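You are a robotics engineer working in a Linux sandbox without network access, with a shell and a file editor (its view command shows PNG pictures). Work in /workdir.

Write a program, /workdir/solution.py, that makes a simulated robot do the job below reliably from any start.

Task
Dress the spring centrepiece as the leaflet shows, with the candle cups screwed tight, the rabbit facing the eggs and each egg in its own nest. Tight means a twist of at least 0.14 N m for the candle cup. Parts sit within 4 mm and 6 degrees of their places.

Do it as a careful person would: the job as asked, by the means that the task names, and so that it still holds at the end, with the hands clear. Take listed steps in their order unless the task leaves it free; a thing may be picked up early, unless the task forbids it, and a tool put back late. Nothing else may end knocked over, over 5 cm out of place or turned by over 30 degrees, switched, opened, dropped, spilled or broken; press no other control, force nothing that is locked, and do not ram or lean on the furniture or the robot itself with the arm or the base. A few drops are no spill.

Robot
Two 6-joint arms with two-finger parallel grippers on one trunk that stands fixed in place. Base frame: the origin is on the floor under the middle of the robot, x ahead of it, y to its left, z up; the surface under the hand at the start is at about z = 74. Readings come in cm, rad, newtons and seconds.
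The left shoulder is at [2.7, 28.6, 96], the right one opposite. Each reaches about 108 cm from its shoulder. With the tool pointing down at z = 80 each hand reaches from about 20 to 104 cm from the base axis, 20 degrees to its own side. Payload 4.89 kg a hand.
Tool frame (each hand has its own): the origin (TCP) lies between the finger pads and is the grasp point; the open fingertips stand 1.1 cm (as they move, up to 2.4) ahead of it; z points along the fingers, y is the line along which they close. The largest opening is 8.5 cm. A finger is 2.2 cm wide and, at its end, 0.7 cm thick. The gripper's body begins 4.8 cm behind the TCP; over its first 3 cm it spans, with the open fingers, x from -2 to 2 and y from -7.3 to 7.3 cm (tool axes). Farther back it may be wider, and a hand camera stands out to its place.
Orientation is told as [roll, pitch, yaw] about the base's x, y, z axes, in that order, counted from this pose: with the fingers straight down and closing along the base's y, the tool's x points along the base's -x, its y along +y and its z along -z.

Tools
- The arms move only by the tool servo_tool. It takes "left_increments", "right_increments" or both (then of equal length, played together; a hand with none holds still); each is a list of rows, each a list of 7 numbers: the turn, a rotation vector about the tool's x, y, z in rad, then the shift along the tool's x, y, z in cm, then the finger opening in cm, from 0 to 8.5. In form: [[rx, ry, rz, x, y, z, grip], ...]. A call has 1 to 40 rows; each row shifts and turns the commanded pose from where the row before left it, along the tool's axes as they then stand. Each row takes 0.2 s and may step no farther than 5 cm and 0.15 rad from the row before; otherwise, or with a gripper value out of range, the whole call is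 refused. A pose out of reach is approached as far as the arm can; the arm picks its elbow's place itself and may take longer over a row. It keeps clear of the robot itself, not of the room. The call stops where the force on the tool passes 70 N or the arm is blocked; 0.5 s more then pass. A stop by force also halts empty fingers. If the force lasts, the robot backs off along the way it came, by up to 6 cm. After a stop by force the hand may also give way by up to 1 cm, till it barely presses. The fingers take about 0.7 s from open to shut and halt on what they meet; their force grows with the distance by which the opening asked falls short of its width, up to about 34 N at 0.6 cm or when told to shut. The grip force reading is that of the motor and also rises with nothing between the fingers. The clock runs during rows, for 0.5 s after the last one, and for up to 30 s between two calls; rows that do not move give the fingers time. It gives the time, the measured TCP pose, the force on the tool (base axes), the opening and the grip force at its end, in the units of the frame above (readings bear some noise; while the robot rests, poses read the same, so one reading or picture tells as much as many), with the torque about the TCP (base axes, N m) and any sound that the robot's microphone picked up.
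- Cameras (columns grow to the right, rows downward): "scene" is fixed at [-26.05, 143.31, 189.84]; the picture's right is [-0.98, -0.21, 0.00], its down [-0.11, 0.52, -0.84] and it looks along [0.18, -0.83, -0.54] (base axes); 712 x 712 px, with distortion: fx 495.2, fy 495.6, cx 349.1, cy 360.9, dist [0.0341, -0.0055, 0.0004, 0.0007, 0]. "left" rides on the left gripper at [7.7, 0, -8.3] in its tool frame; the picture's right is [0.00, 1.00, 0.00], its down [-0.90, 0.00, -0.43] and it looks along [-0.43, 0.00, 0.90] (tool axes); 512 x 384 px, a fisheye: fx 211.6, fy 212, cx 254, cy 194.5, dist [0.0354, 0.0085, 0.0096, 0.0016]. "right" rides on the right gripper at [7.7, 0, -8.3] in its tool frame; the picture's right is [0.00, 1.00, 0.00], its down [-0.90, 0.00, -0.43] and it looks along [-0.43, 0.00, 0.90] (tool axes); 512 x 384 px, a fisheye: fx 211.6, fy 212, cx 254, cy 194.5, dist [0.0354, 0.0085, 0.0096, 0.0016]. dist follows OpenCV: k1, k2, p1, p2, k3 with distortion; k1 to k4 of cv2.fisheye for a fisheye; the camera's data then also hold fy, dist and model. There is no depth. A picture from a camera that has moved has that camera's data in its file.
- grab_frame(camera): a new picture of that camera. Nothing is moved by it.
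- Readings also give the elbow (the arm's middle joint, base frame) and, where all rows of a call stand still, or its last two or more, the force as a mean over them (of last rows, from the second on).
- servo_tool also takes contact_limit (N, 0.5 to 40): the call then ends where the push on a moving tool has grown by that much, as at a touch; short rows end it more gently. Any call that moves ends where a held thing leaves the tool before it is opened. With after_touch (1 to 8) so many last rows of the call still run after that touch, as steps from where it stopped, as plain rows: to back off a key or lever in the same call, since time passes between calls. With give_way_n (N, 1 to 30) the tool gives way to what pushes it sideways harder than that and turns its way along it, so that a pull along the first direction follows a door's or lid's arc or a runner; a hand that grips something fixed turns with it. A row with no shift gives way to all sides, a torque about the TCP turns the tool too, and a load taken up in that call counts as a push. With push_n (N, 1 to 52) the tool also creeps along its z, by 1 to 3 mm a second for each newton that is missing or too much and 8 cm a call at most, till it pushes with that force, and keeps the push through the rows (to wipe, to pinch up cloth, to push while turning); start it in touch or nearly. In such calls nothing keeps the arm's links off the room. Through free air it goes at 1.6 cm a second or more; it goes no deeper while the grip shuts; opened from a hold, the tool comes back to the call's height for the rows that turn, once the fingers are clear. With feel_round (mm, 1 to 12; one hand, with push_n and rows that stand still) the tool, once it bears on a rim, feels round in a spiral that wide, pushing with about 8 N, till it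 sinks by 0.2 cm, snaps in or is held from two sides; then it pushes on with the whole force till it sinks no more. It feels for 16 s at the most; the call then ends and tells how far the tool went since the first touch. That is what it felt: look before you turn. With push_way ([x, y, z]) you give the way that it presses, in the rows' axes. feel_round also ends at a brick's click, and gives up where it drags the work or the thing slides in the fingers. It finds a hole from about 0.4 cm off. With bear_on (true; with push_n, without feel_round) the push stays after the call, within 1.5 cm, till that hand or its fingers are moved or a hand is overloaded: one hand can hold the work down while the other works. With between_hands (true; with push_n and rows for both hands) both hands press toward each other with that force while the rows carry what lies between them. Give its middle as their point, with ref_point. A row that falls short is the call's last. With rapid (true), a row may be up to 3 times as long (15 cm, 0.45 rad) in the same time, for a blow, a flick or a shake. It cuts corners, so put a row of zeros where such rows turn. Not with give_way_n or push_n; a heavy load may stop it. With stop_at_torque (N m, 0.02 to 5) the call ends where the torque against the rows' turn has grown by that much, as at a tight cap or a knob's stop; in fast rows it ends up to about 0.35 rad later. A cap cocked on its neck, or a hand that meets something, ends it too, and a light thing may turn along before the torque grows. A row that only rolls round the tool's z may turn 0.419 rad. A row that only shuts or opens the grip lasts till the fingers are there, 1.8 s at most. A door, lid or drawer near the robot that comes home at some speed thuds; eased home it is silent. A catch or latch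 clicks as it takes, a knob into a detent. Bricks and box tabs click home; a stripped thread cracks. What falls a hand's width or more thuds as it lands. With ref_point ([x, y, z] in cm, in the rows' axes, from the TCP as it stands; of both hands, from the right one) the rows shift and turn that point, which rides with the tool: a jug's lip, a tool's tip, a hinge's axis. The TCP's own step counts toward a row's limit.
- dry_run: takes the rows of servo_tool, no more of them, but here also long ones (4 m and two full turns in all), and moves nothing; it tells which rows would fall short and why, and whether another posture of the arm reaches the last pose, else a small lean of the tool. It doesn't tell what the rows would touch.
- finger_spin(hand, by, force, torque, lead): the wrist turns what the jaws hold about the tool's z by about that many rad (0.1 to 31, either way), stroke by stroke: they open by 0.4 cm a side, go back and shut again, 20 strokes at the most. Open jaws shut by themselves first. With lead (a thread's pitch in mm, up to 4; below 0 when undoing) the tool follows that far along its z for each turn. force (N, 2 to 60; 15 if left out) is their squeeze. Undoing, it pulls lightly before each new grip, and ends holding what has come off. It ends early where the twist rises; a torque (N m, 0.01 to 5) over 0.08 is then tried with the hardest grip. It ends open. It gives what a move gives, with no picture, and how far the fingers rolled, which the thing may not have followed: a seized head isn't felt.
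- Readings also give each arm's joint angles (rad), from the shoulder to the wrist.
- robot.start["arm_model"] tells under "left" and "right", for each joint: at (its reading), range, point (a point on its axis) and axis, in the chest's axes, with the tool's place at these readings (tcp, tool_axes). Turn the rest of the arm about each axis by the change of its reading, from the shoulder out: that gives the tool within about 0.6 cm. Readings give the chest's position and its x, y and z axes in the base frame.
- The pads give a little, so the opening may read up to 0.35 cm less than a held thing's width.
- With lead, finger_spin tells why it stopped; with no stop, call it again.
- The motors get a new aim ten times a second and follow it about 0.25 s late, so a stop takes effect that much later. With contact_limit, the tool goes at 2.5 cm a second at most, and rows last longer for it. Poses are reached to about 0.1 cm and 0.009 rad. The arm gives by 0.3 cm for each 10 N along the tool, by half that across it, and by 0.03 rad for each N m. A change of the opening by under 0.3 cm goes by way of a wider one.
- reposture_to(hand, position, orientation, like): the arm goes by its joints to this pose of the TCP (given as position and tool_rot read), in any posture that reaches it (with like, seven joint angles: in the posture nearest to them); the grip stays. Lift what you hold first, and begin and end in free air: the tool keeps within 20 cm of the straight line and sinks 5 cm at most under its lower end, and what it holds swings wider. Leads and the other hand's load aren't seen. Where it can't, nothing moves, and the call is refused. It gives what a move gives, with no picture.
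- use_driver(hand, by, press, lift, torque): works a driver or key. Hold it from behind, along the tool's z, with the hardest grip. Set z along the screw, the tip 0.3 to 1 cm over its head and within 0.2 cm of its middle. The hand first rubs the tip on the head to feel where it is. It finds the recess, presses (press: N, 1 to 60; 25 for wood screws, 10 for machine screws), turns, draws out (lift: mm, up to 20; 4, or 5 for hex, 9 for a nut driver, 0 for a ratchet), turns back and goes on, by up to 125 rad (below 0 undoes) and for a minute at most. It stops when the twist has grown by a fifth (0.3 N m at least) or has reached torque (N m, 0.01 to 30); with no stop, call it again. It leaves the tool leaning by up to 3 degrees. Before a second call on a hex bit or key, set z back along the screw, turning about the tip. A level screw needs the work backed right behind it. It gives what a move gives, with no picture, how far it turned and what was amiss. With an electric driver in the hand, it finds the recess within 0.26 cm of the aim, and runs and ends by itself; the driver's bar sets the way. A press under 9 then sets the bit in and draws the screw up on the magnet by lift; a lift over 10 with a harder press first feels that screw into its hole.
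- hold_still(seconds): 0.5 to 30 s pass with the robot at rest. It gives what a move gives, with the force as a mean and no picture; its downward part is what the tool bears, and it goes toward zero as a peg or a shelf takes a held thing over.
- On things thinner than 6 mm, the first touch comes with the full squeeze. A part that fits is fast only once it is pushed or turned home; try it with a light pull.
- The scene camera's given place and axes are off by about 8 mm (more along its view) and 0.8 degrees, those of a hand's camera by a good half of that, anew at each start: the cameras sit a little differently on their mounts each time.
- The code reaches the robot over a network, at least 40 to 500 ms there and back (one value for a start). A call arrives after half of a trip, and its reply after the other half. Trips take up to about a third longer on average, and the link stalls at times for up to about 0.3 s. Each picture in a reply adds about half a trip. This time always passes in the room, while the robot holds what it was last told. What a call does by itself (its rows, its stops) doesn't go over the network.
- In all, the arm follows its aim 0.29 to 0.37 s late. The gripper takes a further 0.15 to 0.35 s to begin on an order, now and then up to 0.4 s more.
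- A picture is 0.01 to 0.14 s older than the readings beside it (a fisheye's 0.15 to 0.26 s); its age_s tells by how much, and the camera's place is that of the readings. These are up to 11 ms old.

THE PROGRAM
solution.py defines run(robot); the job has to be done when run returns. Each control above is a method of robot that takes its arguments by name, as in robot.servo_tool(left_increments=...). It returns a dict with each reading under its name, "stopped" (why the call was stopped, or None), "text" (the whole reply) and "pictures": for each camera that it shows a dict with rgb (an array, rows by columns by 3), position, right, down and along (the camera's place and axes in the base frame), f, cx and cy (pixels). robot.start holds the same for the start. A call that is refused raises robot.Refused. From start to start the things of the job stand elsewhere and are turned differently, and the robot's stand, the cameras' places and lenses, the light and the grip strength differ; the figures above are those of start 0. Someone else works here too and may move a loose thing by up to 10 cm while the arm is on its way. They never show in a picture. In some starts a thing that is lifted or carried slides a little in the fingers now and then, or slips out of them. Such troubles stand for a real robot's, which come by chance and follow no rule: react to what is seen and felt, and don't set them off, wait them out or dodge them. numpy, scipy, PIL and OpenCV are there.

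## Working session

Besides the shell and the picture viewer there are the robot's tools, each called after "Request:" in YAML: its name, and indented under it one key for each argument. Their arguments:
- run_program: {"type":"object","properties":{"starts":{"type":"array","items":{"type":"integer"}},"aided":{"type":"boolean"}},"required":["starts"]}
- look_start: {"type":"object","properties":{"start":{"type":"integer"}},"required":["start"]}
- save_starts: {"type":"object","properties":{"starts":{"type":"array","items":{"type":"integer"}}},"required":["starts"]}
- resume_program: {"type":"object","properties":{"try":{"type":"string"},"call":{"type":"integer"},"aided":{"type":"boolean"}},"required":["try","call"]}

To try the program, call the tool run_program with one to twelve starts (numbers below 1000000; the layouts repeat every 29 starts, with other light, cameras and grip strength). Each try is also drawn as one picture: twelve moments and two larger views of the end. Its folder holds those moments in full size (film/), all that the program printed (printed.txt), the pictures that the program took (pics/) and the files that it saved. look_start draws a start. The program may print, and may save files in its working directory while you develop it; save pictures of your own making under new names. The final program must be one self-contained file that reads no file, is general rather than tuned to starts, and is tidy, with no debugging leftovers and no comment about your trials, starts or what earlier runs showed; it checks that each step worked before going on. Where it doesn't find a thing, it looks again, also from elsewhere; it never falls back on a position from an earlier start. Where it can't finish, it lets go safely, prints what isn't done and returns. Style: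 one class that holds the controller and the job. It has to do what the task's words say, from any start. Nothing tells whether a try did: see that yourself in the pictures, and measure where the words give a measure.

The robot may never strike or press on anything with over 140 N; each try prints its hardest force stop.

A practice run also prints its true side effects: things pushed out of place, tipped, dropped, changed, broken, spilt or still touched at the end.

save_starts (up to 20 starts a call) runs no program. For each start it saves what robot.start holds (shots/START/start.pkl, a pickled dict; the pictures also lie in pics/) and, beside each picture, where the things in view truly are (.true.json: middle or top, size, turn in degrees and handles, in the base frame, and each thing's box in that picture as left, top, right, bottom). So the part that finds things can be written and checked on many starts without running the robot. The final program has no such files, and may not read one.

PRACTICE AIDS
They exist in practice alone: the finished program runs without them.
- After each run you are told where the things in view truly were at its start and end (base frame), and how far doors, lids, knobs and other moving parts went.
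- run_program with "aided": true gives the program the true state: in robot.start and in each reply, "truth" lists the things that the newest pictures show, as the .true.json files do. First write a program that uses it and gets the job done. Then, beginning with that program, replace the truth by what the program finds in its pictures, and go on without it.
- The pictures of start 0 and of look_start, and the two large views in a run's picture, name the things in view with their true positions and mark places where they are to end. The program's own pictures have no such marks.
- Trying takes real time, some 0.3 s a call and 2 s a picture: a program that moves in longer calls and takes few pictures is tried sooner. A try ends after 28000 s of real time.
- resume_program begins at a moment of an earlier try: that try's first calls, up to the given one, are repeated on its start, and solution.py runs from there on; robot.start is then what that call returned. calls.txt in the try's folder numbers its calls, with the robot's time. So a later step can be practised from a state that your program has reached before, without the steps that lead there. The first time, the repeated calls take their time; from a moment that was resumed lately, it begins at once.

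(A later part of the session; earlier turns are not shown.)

```bash
cd /workdir && cat src/f_arm.py src/g_room.py
```

```text
# ---------------------------------------------------------------- reach

def arm_geometry(start, hand):
    """Link lengths of an arm, from the robot's own model of it."""
    model = start["arm_model"][hand]
    joints = np.array(model["point"]) + start["chest position"]
    side, tool_z = np.array(model["axis"][1]), np.array(model["tool_axes"][2])
    wrist_axis = np.array(model["axis"][5])
    wrist = abs((joints[6] - joints[5]) @ wrist_axis)
    centre = joints[6] - tool_z * ((joints[6] - joints[5]) @ tool_z)
    upper, fore = (np.linalg.norm(np.cross(joints[b] - joints[a], side)) for a, b in ((1, 3), (3, 4)))
    return Record(root=np.r_[joints[0, :2], joints[1, 2]], offset=(centre - joints[0]) @ side, upper=upper, fore=fore,
                  wrist=wrist, tool=(np.array(model["tcp"]) + start["chest position"] - centre) @ tool_z)


def posture(arm, poses):
    """The elbow-up posture for each tool pose: whether it suits the joints and the other shoulder, and its links."""
    poses = np.asarray(poses)
    z = poses[..., :3, 2]
    centre = poses[..., :3, 3] - arm.tool * z
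    w = centre - arm.root
    radius = np.hypot(w[..., 0], w[..., 1])
    azimuth = np.arctan2(w[..., 1], w[..., 0]) - np.arcsin(np.clip(arm.offset / radius, -1, 1))
    out = np.stack([np.cos(azimuth), np.sin(azimuth), 0 * azimuth], -1)
    side = np.cross(UP, out)
    link = unit(np.cross(z, side))
    q = w - arm.wrist * link
    ahead = (q * out).sum(-1)
    span = np.hypot(ahead, q[..., 2])
    roll = np.arctan2(-(poses[..., :3, 1] * link).sum(-1), -(poses[..., :3, 0] * link).sum(-1))
    fine = ((span > 24) & (span < arm.upper + arm.fore - 0.9) & (ahead > 14) & (np.abs(roll) < 2.9)
            & (np.abs((z * side).sum(-1)) < 0.9) & (np.hypot(w[..., 0], centre[..., 1] + arm.root[1]) > 31))
    rise = np.arctan2(q[..., 2], ahead) + np.arccos(np.clip(
        (span ** 2 + arm.upper ** 2 - arm.fore ** 2) / (2 * span * arm.upper), -1, 1))
    elbow = arm.root + arm.upper * (np.cos(rise)[..., None] * out + np.sin(rise)[..., None] * UP)
    first = arm.root + q - arm.offset * side
    joints = ([centre, centre - arm.wrist * link] + [first + k * (elbow - first) for k in (0, 0.2, 0.4, 0.6, 0.8, 1)]
              + [elbow + k * (arm.root - elbow) + arm.offset * side for k in (0, 0.22, 0.44)])
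    return Record(fine=fine, span=span, roll=roll, yaw=azimuth + roll, joints=np.stack(joints, -2))


def between(arm, a, b, step=3.5, turn_step=0.12):
    """Poses from a (left out) to b on a straight line, rolling the way that the wrist allows."""
    tilts = [swing(-UP, pose[:3, 2]) for pose in (a, b)]
    yaws = []
    for pose, tilt in zip((a, b), tilts):
        near = posture(arm, pose).yaw
        yaws.append(near + wrapped(heading(turn(-tilt) @ pose[:3, :3] @ DOWN) - near))
    turning = np.linalg.norm(tilts[1] - tilts[0]) + abs(yaws[1] - yaws[0])
    n = int(max(1, np.ceil(gap(a, b) / step), np.ceil(turning / turn_step)))
    mix = lambda u, v, k: u + (v - u) * k / n
    return [frame(mix(a[:3, 3], b[:3, 3], k), turn(mix(*tilts, k)) @ yawed(mix(*yaws, k)) @ DOWN)
            for k in range(1, n + 1)]


# ---------------------------------------------------------------- room to move

def solid(pose, low, high):
    """A box between two corners, in the axes of a pose."""
    low, high = np.array(low, float), np.array(high, float)
    return Record(inverse=inv(pose @ frame((low + high) / 2)), half=(high - low) / 2)


def furniture(table):
    """The table and what stands round it: the wall, a cabinet with a lamp, a second table and the robot's stand."""
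    (front, right, top), (back, left, _) = table
    return [solid(np.eye(4), low, high) for low, high in [
        ([front, -200, 0], [200, left, top]), ([back - 1, -200, 0], [200, 200, 200]),
        ([front + 13, left, 0], [200, 200, top + 13]), ([front + 13, left + 11, 0], [200, 200, 200]),
        ([front, -200, 0], [200, right - 25, top + 25]), ([-50, -60, 0], [17, 60, 83]), ([-50, -6, 0], [4, 6, 200])]]


def racks(things, height):
    """The blocks in which the carrots and the fences wait."""
    boxes = []
    for kind, low, high in ((CARROT, [-10, -8.2, 0], [10, 2.2, 2.5]), (FENCE, [-7.5, -6.2, 0], [7.5, 6.2, 2.6])):
        row = np.array([thing.pose[:2, 3] for thing in things if thing.kind is kind and lean(thing.pose) < 0.15])
        if len(row) > 1:
            along = row[row[:, 0].argmax()] - row[row[:, 0].argmin()]
            boxes.append(solid(frame([*row.mean(0), height], yawed(np.arctan2(along[1], along[0]))), low, high))
    return boxes


def hand_spheres(width):
    """Spheres (x, y, z, radius) that cover the gripper and its camera, in the tool frame."""
    tip, y = fingertip(width), width / 2
    finger = [(x, y + radius, tip - back, radius) for back, radius, across in (
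        (0.33, 0.35, (-0.78, 0, 0.78)), (1.0, 0.55, (-0.6, 0.6)), (1.8, 0.7, (-0.5, 0.5)), (2.7, 0.7, (-0.5, 0.5)),
        (3.6, 0.8, (-0.45, 0.45)), (4.6, 1.15, (-0.5, 0.5))) for x in across]
    finger += [(0, y + 1 + k * (4.5 - y), tip - 4.6 - k * (3.6 + tip), 1.3 + 0.8 * k) for k in (0.35, 0.7, 1)]
    body = [(0, y, -7.1, 2.4) for y in (-2, 0, 2)] + [(0, 0, z, 4.0) for z in (-12, -15.5, -19)]
    camera = [(8.3, 0, -10, 2.8), (5, 0, -11, 2.1), (-4.3, 0, -10, 2.4)]
    return np.vstack([finger, np.multiply(finger, [1, -1, 1, 1]), body, camera])


def posed(poses, spheres):
    """The spheres carried by each of the poses."""
    centres = spheres[..., :3] @ np.swapaxes(poses[..., :3, :3], -1, -2) + poses[..., None, :3, 3]
    return np.concatenate([centres, np.broadcast_to(spheres[..., 3:], centres.shape[:-1] + (1,))], -1)


def arm_spheres(arm, poses, spheres):
    """The same, together with spheres for the wrist, the forearm and the upper arm."""
    joints = posture(arm, poses).joints
    radii = np.broadcast_to(np.c_[[6, 6.5, 7.8, 6.5, 6, 6, 6, 6, 8, 6.5, 6.5]], joints[..., :1].shape)
    return np.concatenate([posed(poses, spheres), np.concatenate([joints, radii], -1)], -2)


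def to_solid(box, points):
    out = np.abs(carried(box.inverse, points)) - box.half
    x, y, z = np.moveaxis(out, -1, 0)
    return np.sqrt(np.square(np.maximum(out, 0)) @ np.ones(3)) + np.minimum(np.maximum(np.maximum(x, y), z), 0)


def room(scene, spheres, favour=1.0, enough=4.0):
    """The least gap between each set of spheres and the scene; gaps to solids count favour times."""
    points, radii = spheres[..., :3].reshape(-1, 3), spheres[..., 3].ravel()
    least = np.full(len(points), enough)
    for group in (radii < 1.5, radii >= 1.5):
        if group.any():
            near, size = points[group], radii[group]
            gaps = scene.tree.query(near, distance_upper_bound=size.max() + enough)[0] - size
            centre = (near.min(0) + near.max(0)) / 2
            for box in scene.solids:
                if to_solid(box, centre) < np.linalg.norm(near.max(0) - centre) + size.max() + enough:
                    gaps = np.minimum(gaps, favour * (to_solid(box, near) - size))
            least[group] = np.minimum(gaps, enough)
    return least.reshape(spheres.shape[:-1]).min(-1)


def apart(spheres, others):
    """The least gap between each set of spheres and all of the others."""
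    others = others.reshape(-1, 4)
    distance = cdist(spheres.reshape(-1, 4)[:, :3], others[:, :3]) - others[:, 3]
    return (distance.min(1).reshape(spheres.shape[:-1]) - spheres[..., 3]).min(-1)


def backed(tool, by):
    return tool @ frame([0, 0, -by])


def within_reach(arm, pose):
    """The pose, drawn toward the arm's root if it lies too far out."""
    while posture(arm, pose).span > arm.upper + arm.fore - 1.5:
        pose = shifted(pose, 0.5 * unit((arm.root - pose[:3, 3]) * [1, 1, 0.2]))
    return pose


def find_route(arm, scene, spheres, start, end, lowest, others):
    """The corners of the lowest way up, across and down that keeps well clear of the scene and of other spheres."""
    best, most = None, 0.3
    for lift, bow in sorted(itertools.product(np.arange(0, 36, 1.5), (0, 9, 18)), key=lambda way: way[0] + 0.5 * way[1]):
        level = max(min(start[2, 3], end[2, 3]), lowest) + lift
        corners = [within_reach(arm, shifted(pose, UP * (level - pose[2, 3]))) if level > pose[2, 3] else pose
                   for pose in (start, end)]
        if bow:
            line = between(arm, *corners)
            corners.insert(1, shifted(line[len(line) // 2], [-bow, 0, 0]))
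        across = np.array(corners[:1] + [pose for a, b in zip(corners, corners[1:]) for pose in between(arm, a, b, 1.8)])
        if posture(arm, across[1:]).fine.all():
            least = room(scene, arm_spheres(arm, across, spheres)).min()
            if len(others):
                whole = np.array([*between(arm, start, corners[0]), *across, *between(arm, corners[-1], end)])
                least = min(least, apart(arm_spheres(arm, whole, spheres), others).min())
            if least > most:
                best, most = corners + [end], least
            if least >= 3.0:
                break
    return best


def aligned(kind, pose, goal):
    """Of the poses that look like the goal, the one nearest to the pose."""
    if kind.turns == 24:
        return frame(goal[:3, 3], turn(swing(pose[:3, 2], goal[:3, 2])) @ pose[:3, :3])
    alike = [goal @ frame([0, 0, 0], yawed(2 * np.pi * k / kind.turns)) for k in range(kind.turns)]
    return max(alike, key=lambda other: np.trace(other[:3, :3].T @ pose[:3, :3]))


def rate_grasps(arms, scene, kind, pose, holds):
    """For each hand and way to hold a thing at this pose: the best tool pose, its cost and the room round it."""
    alike = np.array([pose @ frame([0, 0, 0], yawed(2 * np.pi * k / kind.turns)) for k in range(kind.turns)])
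    numbers = np.repeat(np.arange(len(holds)), len(alike))
    tools = np.concatenate([alike @ hold.tool for hold in holds])
    numbers, tools = numbers[tools[:, 2, 2] < -0.3], tools[tools[:, 2, 2] < -0.3]
    ways = np.stack([tools, backed(tools, 2.5), shifted(tools, 3 * UP), backed(tools, 7), shifted(tools, 6 * UP)], 1)
    costs = {}
    for hand, arm in arms.items():
        stance = posture(arm, ways)
        good, gaps = stance.fine.all(1), np.zeros(len(tools))
        gaps[good] = room(scene, arm_spheres(arm, tools[good], NOTHING))
        strain = 0.008 * stance.span[:, 0] + 0.04 * np.maximum(stance.span.max(1) - 76, 0) ** 2 + 0.08 * stance.roll[:, 0] ** 2
        tilt = np.arccos(np.minimum(-tools[:, 2, 2], 1))
        costs[hand] = np.where(gaps > 0.8, strain + 2 * tilt ** 2 + 0.4 * (4 - gaps) ** 2, np.inf)
    gaps = np.where(np.min(list(costs.values()), 0) < np.inf, 2.0, -1.0)
    spheres = np.array([hand_spheres(hold.opening) for hold in holds])[numbers]
    for stage in range(4):
        good = gaps > -0.5
        gaps[good] = np.minimum(gaps[good], room(scene, posed(ways[good, stage], spheres[good]), 3.0, 2.0))
    tightness = np.where(gaps > -0.5, 2 * np.maximum(1.4 - gaps, 0) ** 2 + 25 * np.maximum(0.3 - gaps, 0), np.inf)
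    rated = {}
    for hand, number in itertools.product(arms, np.unique(numbers)):
        cost = np.where(numbers == number, costs[hand] + tightness + holds[number].cost, np.inf)
        if cost.min() < np.inf:
            rated[hand, number] = Record(tool=tools[cost.argmin()], cost=cost.min(), room=gaps[cost.argmin()])
    return rated


def match_grasps(picks, puts):
    """The cheapest grasp that serves both to pick a thing up and to put it down."""
    plans = [Record(hand=key[0], number=key[1], pick=picks[key], put=puts[key], cost=picks[key].cost + puts[key].cost)
             for key in picks if key in puts]
    return min(plans, key=lambda plan: plan.cost, default=Record(cost=np.inf))


def find_meeting(arms, scene, held, height):
    """Where a hand best offers the fence that it took up flat, and the other hand's hold on it; None if nowhere."""
    giver, taker, best = held.hand, OTHER[held.hand], None
    for x, yaw, face in itertools.product((50, 58), (0, 0.4, -0.4), (np.pi / 2, -np.pi / 2)):
        pose = frame([x, 0, height + 15], yawed(yaw) @ turn([SIDE[giver] * np.pi / 4, 0, 0]) @ yawed(face))
        offer = pose @ inv(held.pose)
        giving = arm_spheres(arms[giver], offer, hand_spheres(held.width + 2))
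        for hold, half in itertools.product(FENCE.holds, (0, np.pi)):
            grasp = frame([0, 0, 0], yawed(half)) @ hold.tool
            ways = np.array([backed(pose @ grasp, by) for by in (0, 2, 4, 7)])
            stances = posture(arms[giver], offer), posture(arms[taker], ways)
            if max(offer[2, 2], ways[0, 2, 2]) < -0.4 and all(stance.fine.all() for stance in stances):
                taking = arm_spheres(arms[taker], ways, hand_spheres(hold.opening))
                spare = min(apart(taking, giving).min(), room(scene, taking).min() - 2, room(scene, giving) - 2)
                cost = 12 * grasp[2, 2] - 3 * min(spare, 1.5) + 0.05 * sum(np.max(stance.roll ** 2) for stance in stances)
                if spare > 0.3 and (best is None or cost < best.cost):
                    best = Record(offer=offer, hold=hold, grasp=grasp, cost=cost)
    return best


def outlooks(mount, point, rises, distances):
    """Tool poses all round a point with the camera aimed at it."""
    poses = []
    for yaw, rise, distance in itertools.product(np.arange(24) * np.pi / 12, rises, distances):
        tool = pointing([0, 0, 0], yaw, rise - np.arcsin(mount[2, 2]))
        camera = tool @ mount
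        poses.append(shifted(tool, point - distance * camera[:3, 2] - camera[:3, 3]))
    return np.array(poses)
```

```bash
cd /workdir && sed -n 1,340p src/s_job.py
```

```text
# ---------------------------------------------------------------- the job

# Camera stations of the left hand from the bed's middle (mirrored for the right): ahead, aside, up, yaw and pitch.
WIDE_LOOKS = [(-8, 40, 30, 0, 0), (12, 36, 28, 0, -0.2), (4, 20, 29, -1.57, 0), (-10, 12, 30, 0, 0)]
CLOSE_LOOKS = [(-2, 6, 16, -1.2, 0), (1, 2, 18, 0, 0.2), (-2, -4, 16, 1.2, 0), (-7, 0, 16, 0, -0.4)]
LAST_LOOKS = [(-2, 14, 24, -1.0, 0), (-6, 8, 24, 0, -0.2), (-2, -2, 24, 1.0, 0)]
OPEN = 8.5
HOVER = 2.6
# The cups' thread: its pitch in mm, its length in rad, the height of a cup's foot at its end and the twist in N m.
PITCH, THREAD, SCREWED_DOWN, TIGHT = 1.2, 18.5, 2.95, 0.2


class Centrepiece:
    """Drives both arms and dresses the centrepiece. A step that goes wrong raises RuntimeError and is tried again."""

    def __init__(self, robot):
        self.robot = robot
        self.reading = dict(robot.start)
        self.arms = {hand: arm_geometry(robot.start, hand) for hand in HANDS}
        self.aim = {hand: self.tool(hand) for hand in HANDS}
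        self.grip = dict.fromkeys(HANDS, OPEN)
        self.mounts = {}
        for hand in HANDS:
            picture = robot.start["pictures"][hand]
            camera = frame(picture["position"], np.transpose([picture[axis] for axis in ("right", "down", "along")]))
            self.mounts[hand] = inv(self.tool(hand)) @ camera
        self.height = 74.0
        self.bed = self.table = self.held = self.origin = None
        self.bed_lost = False
        self.solids = [solid(np.eye(4), [20, -200, 0], [200, 200, self.height + 11])]
        self.leaflet = Record(kind=LEAFLET, pose=None)
        self.things = [Record(kind=kind, pose=None, last=None, views=[], place=None, fresh=False, misses=[])
                       for kind, count in STOCK for _ in range(count)]
        self.places = [Record(kind=kind, pose=frame([a, b, kind.seat], yawed(yaw)), mouth=kind.mouth, done=False)
                       for kind, a, b, yaw in STEPS]

    # ------------------------------------------------------------ moving

    def tool(self, hand):
        axes = Rotation.from_euler("xyz", self.reading[hand + "_tool_rot"]).as_matrix()
        return frame(self.reading[hand + "_position"], axes @ DOWN)

    def call(self, name, **arguments):
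        """Use one of the robot's controls, and draw the remembered aims toward where the hands really are."""
        self.reading.update(getattr(self.robot, name)(**arguments))
        for hand in HANDS:
            aim, tool = self.aim[hand], self.tool(hand)
            trust = 1.0 if gap(aim, tool) > 0.2 or twist(aim, tool) > 0.03 else 0.3
            error = inv(aim) @ tool
            self.aim[hand] = nudged(aim, trust * np.r_[error[:3, 3], turn_vector(error[:3, :3])])
        if self.held:
            self.held.thing.pose = self.tool(self.held.hand) @ self.held.pose
            if self.reading[self.held.hand + "_width"] < self.held.width - min(1.0, 0.5 * self.held.width):
                thing, self.held = self.held.thing, None
                self.lose(thing)
                raise RuntimeError(f"the {thing.kind.name} slipped out of the fingers")
        return self.reading["stopped"]

    def play(self, hand, poses, **options):
        """Send a hand through these poses; tells why it was stopped, if it was."""
        for first in range(0, len(poses), 40):
            part = poses[first:first + 40]
            steps = [inv(a) @ b for a, b in zip([self.aim[hand]] + part, part)]
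            rows = [np.r_[turn_vector(step[:3, :3]), step[:3, 3], self.grip[hand]].tolist() for step in steps]
            self.aim[hand] = part[-1]
            if self.call("servo_tool", **{hand + "_increments": rows}, **options):
                break
        return self.reading["stopped"]

    def line(self, hand, corners, step):
        """Poses from the hand's aim through these corners, with a pause at each so that it isn't cut."""
        poses = []
        for a, b in zip([self.aim[hand]] + corners, corners):
            if gap(a, b) > 0.01 or twist(a, b) > 0.001:
                poses += poses[-1:] + between(self.arms[hand], a, b, step)
        return poses or corners[-1:]

    def go(self, hand, corners, step=3.0):
        """Move through free air, and make sure of having arrived."""
        stopped = self.play(hand, self.line(hand, corners, step))
        if stopped or gap(self.tool(hand), corners[-1]) > 1.0:
            self.call("hold_still", seconds=1.0)
            raise RuntimeError(f"the {hand} hand didn't get where it was sent ({stopped or 'it fell short'})")

    def set_grip(self, hand, opening):
        self.grip[hand] = float(opening)
        self.play(hand, [self.aim[hand]])

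    def known(self, without=None):
        return [thing for thing in [self.leaflet] + self.things if thing.pose is not None and thing is not without]

    def scene(self, without=None):
        bed = [] if self.bed is None else [solid(self.bed, [-10.3, -18.3, 0], [10.3, 18.3, BED_TOP])]
        return Record(tree=cKDTree(np.vstack([as_blockers(self.known(without))[:, :3], -UP])), solids=self.solids + bed)

    def bulk(self, hand):
        """Spheres for a hand and for what it holds, in its tool frame."""
        if self.held and self.held.hand == hand:
            cloud = carried(self.held.pose, self.held.thing.kind.cloud[::2])
            return np.vstack([hand_spheres(self.held.width), np.c_[cloud, np.zeros(len(cloud))]])
        return hand_spheres(max(self.grip[hand], self.reading[hand + "_width"]))

    def body(self, hand, poses=None):
        """Spheres for a whole arm at these tool poses, or as it stands."""
        return arm_spheres(self.arms[hand], np.array([self.aim[hand]] if poses is None else poses), self.bulk(hand))

    def arm_is_clear(self, hand, tool, thing):
        return room(self.scene(thing), arm_spheres(self.arms[hand], tool[None], NOTHING))[0] > 0.5

    def route(self, hand, target, others=NOTHING):
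        """A load is carried low; an empty hand stays above anything that may have been put in its way."""
        load = self.held.thing if self.held and self.held.hand == hand else None
        return find_route(self.arms[hand], self.scene(load), self.bulk(hand), self.aim[hand], target,
                          self.height + (0 if load else 14.5), others)

    def travel(self, hand, target, then=()):
        """Go to a pose clear of everything; the other hand makes way, also for the poses that are to follow."""
        other = OTHER[hand]
        busy = self.held and self.held.hand == other
        corners = self.route(hand, target, self.body(other) if busy else NOTHING)
        if corners is None:
            raise RuntimeError(f"no free way for the {hand} hand")
        if not busy:
            self.make_way(other, self.body(hand, self.line(hand, corners, 4.0) + list(then)))
        self.go(hand, corners, 2.2 if self.held and not busy else 3.5)

    def make_way(self, hand, spheres):
        """Take a hand out of the way of these spheres, no farther than needed."""
        if apart(self.body(hand), spheres)[0] > 4:
            return
        side, scene = SIDE[hand], self.scene()
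        spots = [shifted(self.aim[hand], [-back, side * out, up]) for back, out, up in block([0, 10], [12, 24], [4, 12])]
        spots += [pointing([x, side * y, 108]) for x, y in ((40, 45), (40, 60), (26, 68))]
        for spot in sorted(spots, key=lambda spot: gap(spot, self.aim[hand])):
            body = self.body(hand, [spot])
            if posture(self.arms[hand], spot).fine and room(scene, body)[0] > 3 and apart(body, spheres)[0] > 5:
                corners = self.route(hand, spot, self.body(OTHER[hand]))
                if corners:
                    return self.go(hand, corners, 3.5)
        raise RuntimeError(f"the {hand} hand can't make way")

    # ------------------------------------------------------------ looking

    def look(self, *hands):
        self.call("hold_still", seconds=0.5)
        grippers = {hand: (self.tool(hand), self.reading[hand + "_width"]) for hand in HANDS}
        return [make_view(self.robot.grab_frame(camera=hand)["pictures"][hand], hand, self.mounts[hand], grippers)
                for hand in hands]

    def tour(self, stations, offset=0.0):
        """Pictures by each hand from these stations round the bed."""
        views = []
        for hand in HANDS:
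            self.grip[hand], side = OPEN, SIDE[hand]
            for ahead, aside, up, yaw, pitch in stations:
                place = self.bed[:3, 3] + [ahead - abs(offset), side * (aside + offset), up]
                self.travel(hand, within_reach(self.arms[hand], pointing(place, side * yaw, pitch)))
                views += self.look(hand)
        return views

    def spot_bed(self, views):
        """The bed's pose from these pictures, or else from other places."""
        for x, y, hand in itertools.product((55, 68), (12, -5), HANDS):
            sightings = [rings for rings in (find_bed(view, self.height) for view in views) if rings]
            if sightings:
                return max(sightings, key=lambda rings: len(rings.numbers)).bed
            self.travel(hand, pointing([x, SIDE[hand] * y, self.height + 31]))
            views = self.look(hand)
        raise RuntimeError("the bed wasn't found")

    def calibrate_cameras(self):
        """Calibrate both cameras on the bed's rings; gives the pictures that were taken for it."""
        grippers = {hand: (self.tool(hand), OPEN) for hand in HANDS}
        views = [make_view(self.robot.start["pictures"][hand], hand, self.mounts[hand], grippers) for hand in HANDS]
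        for offset in (0.0, 2.0, -2.0):
            self.bed = self.spot_bed(views)
            self.leaflet.pose = frame(self.bed[:3, 3] + [12, 0, 0])
            views, mounts, bed = self.tour(WIDE_LOOKS + CLOSE_LOOKS, offset), self.mounts, self.bed
            for reach, turning in ((2.1, 0.036), (0.45, 0.0)):
                mounts, bed, counts = calibrate(views, mounts, bed, reach, turning)
                views = [make_view(view.picture, view.hand, mounts[view.hand], view.grippers) for view in views]
            if min(counts) >= 30:
                self.mounts, self.bed = mounts, bed
                return views
            views = self.look_round(self.bed[:3, 3])
        raise RuntimeError("the cameras don't show the bed's rings well enough")

    def get_bearings(self):
        """Find the bed, the table, the leaflet and all that lies about."""
        views = self.calibrate_cameras()
        self.height = self.bed[2, 3]
        views = [view for view in views if view.tool[2, 3] > self.height + 22]
        self.table = find_table(views, self.height)
        if self.table is None:
            raise RuntimeError("the table wasn't found")
        self.leaflet.pose = find_leaflet(views, self.bed).pose
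        self.find_missing(views, fallen=False)
        self.solids = furniture(self.table) + racks(self.known(), self.height)
        if any(thing.pose is None for thing in self.things if thing.kind.holds):
            self.find_missing(self.tour(WIDE_LOOKS, 5.0), fallen=True)
            self.solids = furniture(self.table) + racks(self.known(), self.height)

    def find_missing(self, views, fallen, near=None):
        """Search these pictures for the things whose whereabouts aren't known, over the table or near a point."""
        (front, right, _), (back, left, _) = self.table
        spots = block(np.arange(front, back, 0.7), np.arange(right, left, 0.7), self.height + np.arange(1, 7.5))
        behind = carried(inv(self.leaflet.pose), spots)
        spots = spots[(behind[:, 0] < -1) | (np.abs(behind[:, 1]) > 22)]
        if near is not None:
            spots = spots[np.linalg.norm((spots - near)[:, :2], axis=1) < 20]
        on_bed = (np.abs(carried(inv(self.bed), spots)[:, :2]) < [11, 19]).all(1)
        for region in (spots[~on_bed], spots[on_bed & fallen & (spots[:, 2] > self.height + BED_TOP)]):
            proof = evidence(views, region) if len(region) else None
            for kind, _ in STOCK:
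                missing = [thing for thing in self.things if thing.kind is kind and thing.pose is None]
                if missing and proof:
                    colour = proof(lambda view: likeness(view, kind.tints[:1]) * over_table(view, self.table, self.leaflet.pose))
                    fits = search(kind, len(missing), fallen or kind is BALL, views, region, colour / 255, self.height,
                                  self.known())
                    for thing, found in zip(missing, fits):
                        thing.pose, thing.views = found.pose, found.views[:2]

    def lose(self, thing):
        """Note that a thing isn't where it was thought to be."""
        if thing.place:
            thing.place.done = False
        thing.last, thing.pose, thing.place = carried(thing.pose, thing.kind.core), None, None

    def look_round(self, point, count=3):
        """Pictures of a point from above, each from as far from the others as the hands can get."""
        scene, options, views = self.scene(), [], []
        for hand in HANDS:
            self.grip[hand] = OPEN
            poses = outlooks(self.mounts[hand], point, (0.95, 1.2), (28,))
            poses = poses[posture(self.arms[hand], poses).fine]
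            options += [(hand, pose) for pose in poses[room(scene, self.body(hand, poses)) > 3]] if len(poses) else []
        for _ in range(min(count, len(options))):
            hand, pose = max(options, key=lambda option: min(
                [25] + [gap(option[1] @ self.mounts[option[0]], view.pose) for view in views])
                - 0.15 * gap(option[1], self.aim[option[0]]) - 2 * twist(option[1], self.aim[option[0]]))
            self.travel(hand, pose)
            views += self.look(hand)
        return views

    def look_for(self, thing):
        """Search for a thing round the spot where it was last, and then all over the table."""
        thing.fresh = True
        if thing.pose is None and thing.last is not None:
            point, thing.last = np.r_[thing.last[:2], self.height + 3], None
            self.find_missing(self.look_round(point), True, point)
        for offset in (0.0, 7.0):
            if thing.pose is None:
                self.find_missing(self.tour(WIDE_LOOKS, offset), True)
        if thing.pose is None:
            raise LookupError(f"the {thing.kind.name} wasn't found")

    def watch(self, hand, then):
        """Bring a hand's camera to where it best shows how the other one holds its thing."""
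        thing, holder = self.held.thing, OTHER[hand]
        self.grip[hand] = OPEN
        point = carried(thing.pose, thing.kind.middle * 0.7)
        poses = np.concatenate([[self.aim[hand]], outlooks(self.mounts[hand], point, (0.55, 0.75, 0.95), (25, 31, 40))])
        poses = poses[posture(self.arms[hand], poses).fine]
        body, holding = self.body(hand, poses), self.body(holder, [self.aim[holder], *then])
        poses = poses[(room(self.scene(thing), body) > 3) & (apart(body, holding) > 4)]
        blockers = np.vstack([as_blockers(self.known(thing)),
                              arm_spheres(self.arms[holder], self.aim[holder], hand_spheres(self.held.width))])
        own = np.diag([2.0] * 3 + [40.0] * 3) + insight(
            thing.kind, thing.pose, (self.aim[holder] @ self.mounts[holder])[:3, 3], blockers)

        def drawback(pose):
            camera, fingers = pose @ self.mounts[hand], posed(pose, hand_spheres(OPEN))
            doubt = np.diag(inv(own + insight(thing.kind, thing.pose, camera[:3, 3], np.vstack([blockers, fingers]))))
            return (12 * np.sqrt(doubt @ [1, 1, 1, 4, 4, 0]) + 8 * (1 - unit(point - camera[:3, 3]) @ camera[:3, 2])
                    + 0.004 * gap(pose, self.aim[hand]) + 0.1 * twist(pose, self.aim[hand]))

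        for pose in sorted(poses, key=drawback)[:12]:
            corners = self.route(hand, pose, self.body(holder))
            if corners:
                return self.go(hand, corners, 3.5)

    def follow_bed(self, views):
        """Keep track of small shifts of the bed by the rings that are still in sight, and notice if it has gone."""
        blockers, sightings, expected = as_blockers(self.known()), [], 0
        rims = [carried(self.bed, lathe([(radius + 0.4, BED_TOP)], 6) + [a, b, 0]) for a, b, radius in RINGS]
        for view in views:
            clear = np.array([sees(view, rim).all() and not hidden(view.pose[:3, 3], rim, blockers).any() for rim in rims])
            rings = find_rings(view, self.bed, 0.45, 0.0)
            keep = clear[rings.numbers]
            sightings.append((view, Record(numbers=np.array(rings.numbers, int)[keep], pixels=rings.pixels[keep])))
            expected += clear.sum()
        count = sum(len(rings.numbers) for _, rings in sightings)
        self.bed_lost = expected >= 10 and count < 0.25 * expected
        if count >= 4 and not self.bed_lost:
            moved = lambda p: nudged(self.bed, [p[0], p[1], 0, 0, 0, p[2] / 12])
            errors = lambda p: np.concatenate([10 * p] + [ring_errors(view, rings, moved(p)) for view, rings in sightings])
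            self.move_bed(moved(least_squares(errors, np.zeros(3), loss="soft_l1", f_scale=0.5).x))

    def move_bed(self, pose):
        for thing in self.things:
            if thing.place:
                thing.pose = pose @ inv(self.bed) @ thing.pose
        self.bed = pose

    def fit_held(self, views):
        """See how the held thing really sits in the fingers."""
        thing, tool = self.held.thing, self.tool(self.held.hand)
        kind, blockers = thing.kind, as_blockers(self.known(thing))
        fitted = lambda pose, tilting: fit(kind, pose, views, [0.6, 0.3, 0.6] + [tilting] * 3, blockers, axes=tool[:3, :3])
        found = fitted(thing.pose, 0.15)
        angles = (0,) if found.score > 0.6 else (0, -0.25, 0.25, -0.55, 0.55)
        slid = max((fitted(shifted(nudged(tool, [0, 0, 0, 0, angle, 0]) @ self.held.pose, -down * UP), 0.15)
                    for angle in angles for down in (0.3, 1.0, 1.8, 2.7)), key=lambda found: found.merit)
        if slid.merit > 1.25 * max(found.merit, 0) + 2:
            found = fitted(slid.pose, 0.15)
        upright = frame(found.pose[:3, 3], thing.pose[:3, :3])
        if twist(aligned(kind, found.pose, upright), found.pose) < kind.wobble:
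            found = fitted(upright, 0.002)
        if found.score > 0.4:
            thing.pose, self.held.pose = found.pose, inv(tool) @ found.pose
        return found

    def measure(self, thing, place, views):
        """Fit a thing in its place, and judge whether it sits there as it should."""
        kind, goal, blockers = thing.kind, self.bed @ place.pose, as_blockers(self.known(thing))
        fitted = lambda pose: fit(kind, pose, views, [1, 1, 0.5, 0.1, 0.1, 0.2], blockers, self.height + place.mouth)
        found = fitted(goal)
        if found.score < 0.75 and not kind.racked:
            tipped = fitted(recognise(kind, carried(goal, kind.core), True, views, self.height, blockers).pose)
            found = tipped if tipped.merit > 1.25 * max(found.merit, 0) + 2 else found
        ideal = aligned(kind, found.pose, goal)
        off = np.linalg.norm(carried(found.pose, kind.core) - carried(ideal, kind.core))
        limits = kind.play * (1.3 if thing.place else 1.0)
        found.good = found.score > 0.45 and (limits > [off, twist(found.pose, ideal)]).all()
        return found

    def inspect(self, thing, place, views):
        """Whether a thing sits in its place, with a second look in doubt; if it doesn't, note where it is."""
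        found = self.measure(thing, place, views)
        if not found.good:
```

```bash
cd /workdir && sed -n 340,680p src/s_job.py
```

```text
        if not found.good:
            found = self.measure(thing, place, self.look_round(carried(self.bed @ place.pose, thing.kind.core)))
        if found.good:
            thing.pose, thing.views = self.bed @ place.pose, []
        elif found.score > 0.45:
            thing.pose, thing.views, thing.place, place.done = found.pose, found.views[:2], None, False
        else:
            self.lose(thing)
        return found.good

    def check_neighbours(self, thing, views):
        """Whether the loose things round a thing are still where they were; any that has been moved is looked for."""
        near = [other for other in self.things if other is not thing and other.pose is not None
                and not other.place and not other.fresh and gap(other.pose, thing.pose) < 30]
        moved = [other for other in near if is_absent(other.kind, other.pose, views, as_blockers(self.known(other)),
                                                      floor_for(other.kind, other.pose, self.height))]
        for other in moved:
            self.lose(other)
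        for other in moved:
            self.attempt(self.look_for, other)
        return not moved

    # ------------------------------------------------------------ planning

    def rate(self, thing, pose):
        """The grasps for a thing at this pose; a hand and a hold that have gone wrong with it cost more."""
        rated = rate_grasps(self.arms, self.scene(thing), thing.kind, pose, thing.kind.holds)
        for key, grasp in rated.items():
            grasp.cost += sum(0.8 * (miss == key) + 0.3 * (miss[0] == key[0]) for miss in thing.misses)
        return rated

    def choose(self, place):
        """The thing for this place that leaves the easiest work for the other places of its kind."""
        loose = [thing for thing in self.things if thing.kind is place.kind and not thing.place]
        for thing in loose:
            if thing.pose is None and thing.last is not None:
                self.attempt(self.look_for, thing)
        if all(thing.pose is None for thing in loose):
            self.look_for(loose[0])
        loose = [thing for thing in loose if thing.pose is not None]
        nearest = min(loose, key=lambda thing: gap(thing.pose, self.bed @ place.pose))
        if len(loose) == 1 or gap(nearest.pose, self.bed @ place.pose) < 3:
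            return nearest
        places = [place] + [other for other in self.places if other.kind is place.kind and not other.done and other is not place]
        picks = [self.rate(thing, thing.pose) for thing in loose]
        puts = [self.rate(nearest, self.bed @ other.pose) for other in places[:len(loose)]]
        least = lambda rated: min([grasp.cost for grasp in rated.values()], default=100)
        costs = np.array([[min(match_grasps(pick, put).cost, least(pick) + least(put) + 7) for pick in picks]
                          for put in puts])
        costs[0] *= 1.2
        return loose[linear_sum_assignment(costs)[1][0]]

    def resting_places(self, thing):
        """For each of some free spots, nearest first: the ways to put a thing down there for a while."""
        kind = thing.kind
        if kind is FENCE:
            yield [place for place in self.places if place.kind is kind and not place.done]
            return
        (front, right, _), (back, left, _) = self.table
        spots = block(np.arange(front + 8, back - 8, 2), np.arange(right + 8, left - 8, 2), [self.height + 2])
        scene = self.scene(thing)
        scene.solids = scene.solids[1:]
        free = room(scene, np.c_[spots, np.zeros(len(spots))][:, None], enough=10.0)
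        way = np.linalg.norm(spots - thing.pose[:3, 3], axis=1) + 0.7 * np.linalg.norm(spots - self.bed[:3, 3], axis=1)
        cost = np.where(free > kind.radius + 1, way + 1.5 * (10 - free) ** 2, np.inf)
        rest = kind.rests[0] if kind.racked else np.eye(3)
        for _ in range(8):
            if cost.min() == np.inf:
                return
            spot, places = spots[cost.argmin()], []
            cost[np.linalg.norm(spots - spot, axis=1) < 9] = np.inf
            for yaw in np.arange(8 if kind.racked or kind.turns == 1 else 1) * np.pi / 4:
                axes = yawed(yaw) @ rest
                pose = frame([*(spot - axes @ kind.middle)[:2], self.height - (kind.corners @ axes[2]).min()], axes)
                places.append(Record(kind=kind, pose=inv(self.bed) @ pose, mouth=pose[2, 3] - self.height))
            yield places

    def plan(self, thing, place):
        """How to take a thing to its place: in one go, by way of a spot that suits better, or from hand to hand."""
        picks, puts = self.rate(thing, thing.pose), self.rate(thing, self.bed @ place.pose)
        best = match_grasps(picks, puts)
        best.place = place
        if best.cost > 7.5 and picks and puts:
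            for number, rests in enumerate(self.resting_places(thing)):
                for rest in rests:
                    rated = self.rate(thing, self.bed @ rest.pose)
                    first = match_grasps(picks, rated)
                    first.place, first.cost = rest, first.cost + match_grasps(rated, puts).cost + 1.5
                    best = first if first.cost < best.cost else best
                if number >= 1 and best.cost < 14:
                    break
        if best.cost == np.inf and picks and thing.kind is FENCE:
            takers = {hand for hand, _ in puts}
            hand, number = min(picks, key=lambda key: picks[key].cost + 5 * (OTHER[key[0]] not in takers))
            best = Record(hand=hand, number=number, pick=picks[hand, number], put=None, place=place, cost=0.0)
        if best.cost == np.inf:
            self.lose(thing)
            raise LookupError(f"no grasp takes the {thing.kind.name} to its place")
        best.hold = thing.kind.holds[best.number]
        return best

    # ------------------------------------------------------------ handling

    def approach(self, thing, plan):
        """Bring the hand before a thing and look: the tool pose for the grasp, or None if it needs a new plan."""
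        hand, kind, before = plan.hand, thing.kind, thing.pose
        self.grip[hand] = min(OPEN, plan.hold.opening + np.clip(plan.pick.room - 0.6, 0, 1.0))
        self.travel(hand, backed(plan.pick.tool, 7), [plan.pick.tool])
        views, blockers = self.look(hand), as_blockers(self.known(thing))
        found = refit(kind, before, views, self.height, blockers)
        if not self.check_neighbours(thing, views):
            return None
        if found.score < 0.45 or np.linalg.norm(carried(found.pose, kind.core) - carried(before, kind.core)) > 1.0:
            self.lose(thing)
            self.look_for(thing)
            return None
        both = refit(kind, found.pose, views + thing.views, self.height, blockers, 0.3)
        thing.pose = both.pose if both.score > found.score - 0.15 else found.pose
        tool = aligned(kind, before, thing.pose) @ inv(before) @ plan.pick.tool
        close = gap(tool, plan.pick.tool) < 0.3 + 0.5 * max(plan.pick.room, 0)
        return tool if close and self.arm_is_clear(hand, tool, thing) else None

    def seize(self, thing, hand, hold, tool):
        """Go down over a thing, shut the fingers and make sure by their opening that they hold it."""
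        opening = self.grip[hand]
        self.play(hand, self.line(hand, [backed(tool, 6), tool], 0.5), contact_limit=6)
        if gap(self.tool(hand), tool) < 0.45:
            self.set_grip(hand, 0)
            width = self.reading[hand + "_width"]
            if abs(width - hold.width) < 0.35 + 0.15 * hold.width:
                pose = inv(self.tool(hand)) @ thing.pose
                pose[1, 3] -= carried(pose, hold.point)[1]
                return Record(hand=hand, thing=thing, pose=pose, width=width, opening=hold.opening)
            self.set_grip(hand, opening)
        self.go(hand, [backed(self.aim[hand], 7)], 1.5)
        raise RuntimeError(f"the fingers missed the {thing.kind.name}")

    def pick(self, thing, plan, tool):
        """Take a thing up, noting the place that it leaves."""
        in_hole = thing.kind.racked and lean(thing.pose) < 0.15
        self.origin = Record(kind=thing.kind, pose=inv(self.bed) @ thing.pose,
                             mouth=thing.pose[2, 3] - self.height + (2 if in_hole else 0))
        self.held = self.seize(thing, plan.hand, plan.hold, tool)
        for other in self.things:
            other.fresh = False
        self.go(plan.hand, [shifted(self.aim[plan.hand], 2.2 * UP)], 0.6)

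    def hand_over(self, place):
        """Pass a fence that lay flat to the other hand, which takes it by its top; gives its grasp for the place."""
        thing, giver, taker = self.held.thing, self.held.hand, OTHER[self.held.hand]
        meeting = find_meeting(self.arms, self.scene(thing), self.held, self.height)
        if meeting is None:
            raise RuntimeError("the hands have no room to pass the fence")
        self.travel(giver, meeting.offer)
        self.watch(taker, [])
        self.fit_held(self.look(*HANDS))
        self.grip[taker] = meeting.hold.opening + 0.6
        self.travel(taker, backed(thing.pose @ meeting.grasp, 7))
        self.fit_held(self.look(*HANDS))
        self.release(1.0, self.seize(thing, taker, meeting.hold, thing.pose @ meeting.grasp))
        grasp = self.rate_held(place)
        if grasp is None:
            raise RuntimeError(f"the {taker} hand doesn't reach the fence's place")
        return grasp

    def rate_held(self, place):
        """The best tool pose that puts the held thing in this place, as it now sits in the fingers."""
        held = self.held
        hold = Record(tool=inv(held.pose), opening=held.opening, cost=0.0)
        rated = rate_grasps({held.hand: self.arms[held.hand]}, self.scene(held.thing), place.kind, self.bed @ place.pose, [hold])
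        return rated.get((held.hand, 0))

    def lower(self, place, tool, touches):
        """Let the held thing down into its place, feeling round wider after each earlier touch; tells if it went in."""
        hand, thing = self.held.hand, self.held.thing
        depth = place.mouth - place.pose[2, 3]
        high = lambda: thing.pose[2, 3] - self.height - place.pose[2, 3]
        press = lambda **options: self.play(hand, [self.aim[hand]] * 4, push_n=8, push_way=(-self.aim[hand][2, :3]).tolist(),
                                            **options)
        way = self.line(hand, [shifted(tool, UP * (depth + 0.8)), shifted(tool, -0.7 * UP)], 0.3)
        if "blocked" in (self.play(hand, way, contact_limit=4) or ""):
            raise RuntimeError(f"the {hand} arm was blocked")
        if touches and max(0.3, depth - 0.45) < high() < depth + 0.9:
            press(feel_round=2.5 + 0.5 * touches)
        if 0.3 < high() < depth - 0.45:
            press(give_way_n=2)
        return high() < max(0.35, depth - 0.6) if depth else high() < 0.8

    def put(self, place, grasp):
        """Carry the held thing over a place, look at it there with both cameras, set it in and let go."""
        hand, thing = self.held.hand, self.held.thing
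        rise = UP * (place.mouth - place.pose[2, 3] + HOVER)
        tool, touches = grasp.tool, 0
        self.travel(hand, shifted(tool, rise), [tool, backed(tool, 7)])
        self.watch(OTHER[hand], [tool, backed(tool, 7)])
        for _ in range(6):
            views = self.look(*HANDS)
            self.follow_bed(views)
            if self.bed_lost and place is not self.origin:
                raise RuntimeError("the bed isn't where it was")
            self.fit_held(views)
            before, tool = tool, aligned(thing.kind, thing.pose, self.bed @ place.pose) @ inv(self.held.pose)
            if gap(tool, before) > 0.8 or twist(tool, before) > 0.12 or not self.arm_is_clear(hand, tool, thing):
                grasp = self.rate_held(place)
                if grasp is None:
                    raise RuntimeError(f"the {thing.kind.name} has slid too far in the fingers")
                tool = grasp.tool
                self.travel(hand, shifted(tool, rise), [tool, backed(tool, 7)])
                self.watch(OTHER[hand], [tool, backed(tool, 7)])
            elif self.lower(place, tool, touches):
                return self.release(grasp.room)
            else:
                touches += 1
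                self.go(hand, [shifted(tool, rise)], 0.6)
        raise RuntimeError(f"the {thing.kind.name} didn't go into its place")

    def release(self, spare, taken_over=None):
        """Open the holding fingers, wider if there is room to spare, and draw them back."""
        held, self.held = self.held, taken_over
        self.set_grip(held.hand, min(OPEN, held.opening + np.clip(spare - 0.6, 0, 1.0)))
        self.go(held.hand, [backed(self.aim[held.hand], 7)], 1.2)

    def put_back(self):
        """Put the held thing back where it was, or else on a free spot."""
        for place in itertools.chain([self.origin], *self.resting_places(self.held.thing)):
            grasp = self.rate_held(place)
            if grasp:
                return self.put(place, grasp)

    def let_go(self):
        """Lower the held thing onto whatever is beneath it, and open the fingers."""
        thing, hand = self.held.thing, self.held.hand
        foot = carried(thing.pose, thing.kind.corners)[:, 2].min()
        self.play(hand, self.line(hand, [shifted(self.aim[hand], UP * (self.height - foot))], 0.4), contact_limit=4)
        self.lose(thing)
        self.release(0.0)

    def spin(self, hand, by):
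        """Turn what is between the fingers; tells how far they rolled and whether the twist reached TIGHT."""
        stopped = self.call("finger_spin", hand=hand, by=by, force=15, torque=TIGHT, lead=np.copysign(PITCH, by))
        return abs(self.reading["fingers rolled"]), "torque" in (stopped or "")

    def tighten(self, thing, place):
        """Screw a cup down on its stud; if it binds before the end of the thread, undo it and begin again."""
        upright = [hold for hold in CUP.holds if hold.tool[2, 2] < -0.999][:1]
        rated = rate_grasps(self.arms, self.scene(thing), CUP, self.bed @ place.pose, upright)
        if not rated:
            raise RuntimeError("no hand reaches the candle cup from straight above")
        (hand, _), grasp = min(rated.items(), key=lambda item: item[1].cost + 0.02 * gap(item[1].tool, self.aim[item[0][0]]))
        self.grip[hand] = 6.5
        self.travel(hand, backed(grasp.tool, 5), [nudged(grasp.tool, [0, 0, 0, 0, 0, k * np.pi / 4]) for k in range(8)])
        self.play(hand, self.line(hand, [grasp.tool], 0.5), contact_limit=6)
        turned = 0.0
        for _ in range(4):
            rolled, tight = self.spin(hand, 24)
            turned += rolled
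            if tight and turned > 0.6 * THREAD:
                place.pose = shifted(place.pose, UP * (SCREWED_DOWN - place.pose[2, 3]))
                thing.pose, thing.place, place.done = self.bed @ place.pose, place, True
            elif tight:
                self.spin(hand, -THREAD)
                turned = 0.0
            if place.done or turned > 2.5 * THREAD:
                break
        self.set_grip(hand, 6.5)
        self.go(hand, [shifted(self.aim[hand], 7 * UP)], 1.2)
        if not place.done:
            raise RuntimeError("the candle cup didn't screw down tight")

    # ------------------------------------------------------------ the work

    def attempt(self, step, *arguments):
        """Do a step; if it goes wrong, say why and give the trouble."""
        try:
            step(*arguments)
        except (RuntimeError, LookupError, self.robot.Refused) as trouble:
            print(f"Trouble: {trouble}.")
            return trouble
        return None

    def fill(self, place):
        """One attempt to bring the right thing a step nearer to its place."""
        if self.bed_lost:
            self.move_bed(self.spot_bed(self.look_round(self.bed[:3, 3])))
            self.bed_lost = False
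        thing = self.choose(place)
        plan = self.plan(thing, place)
        try:
            tool = self.approach(thing, plan)
            if tool is None:
                return
            self.pick(thing, plan, tool)
            self.put(plan.place, plan.put or self.hand_over(place))
        except (RuntimeError, self.robot.Refused):
            thing.misses.append((plan.hand, plan.number))
            raise
        views = self.look(*HANDS)
        self.follow_bed(views)
        if plan.place is not place:
            found = refit(thing.kind, thing.pose, views, self.height, as_blockers(self.known(thing)), 1.6)
            thing.pose, thing.views = found.pose, views
        elif not self.inspect(thing, place, views):
            raise RuntimeError(f"the {thing.kind.name} doesn't sit right")
        elif thing.kind is CUP:
            self.tighten(thing, place)
        else:
            thing.place, place.done = place, True

    def dress(self):
        """Fill the open places in the leaflet's order; a candle waits for its cup."""
        for number, place in enumerate(self.places):
            patience = 10 * all(other.done for other in self.places[:number] if gap(other.pose, place.pose) < 2.5)
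            while patience > 0 and not place.done:
                patience -= 5 if isinstance(self.attempt(self.fill, place), LookupError) else 1
                for step in (self.put_back, self.let_go):
                    if self.held:
                        self.attempt(step)

    def review(self):
        """Look the work over, and open any place again whose thing no longer sits in it."""
        views = self.tour(LAST_LOOKS)
        for thing in self.things:
            if thing.place and thing.kind is not CUP:
                self.inspect(thing, thing.place, best_views(views, carried(thing.pose, thing.kind.core), 4))

    def run(self):
        if self.attempt(self.get_bearings) is None:
            for _ in range(3):
                self.dress()
                self.attempt(self.review)
                if all(place.done for place in self.places):
                    break
        for hand in HANDS:
            self.attempt(self.travel, hand, pointing([42, SIDE[hand] * 42, 108]))
        left = [place.kind.name for place in self.places if not place.done]
        print("Not done: " + ", ".join(left) + "." if left else "The centrepiece is dressed.")


def run(robot):
    Centrepiece(robot).run()
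```

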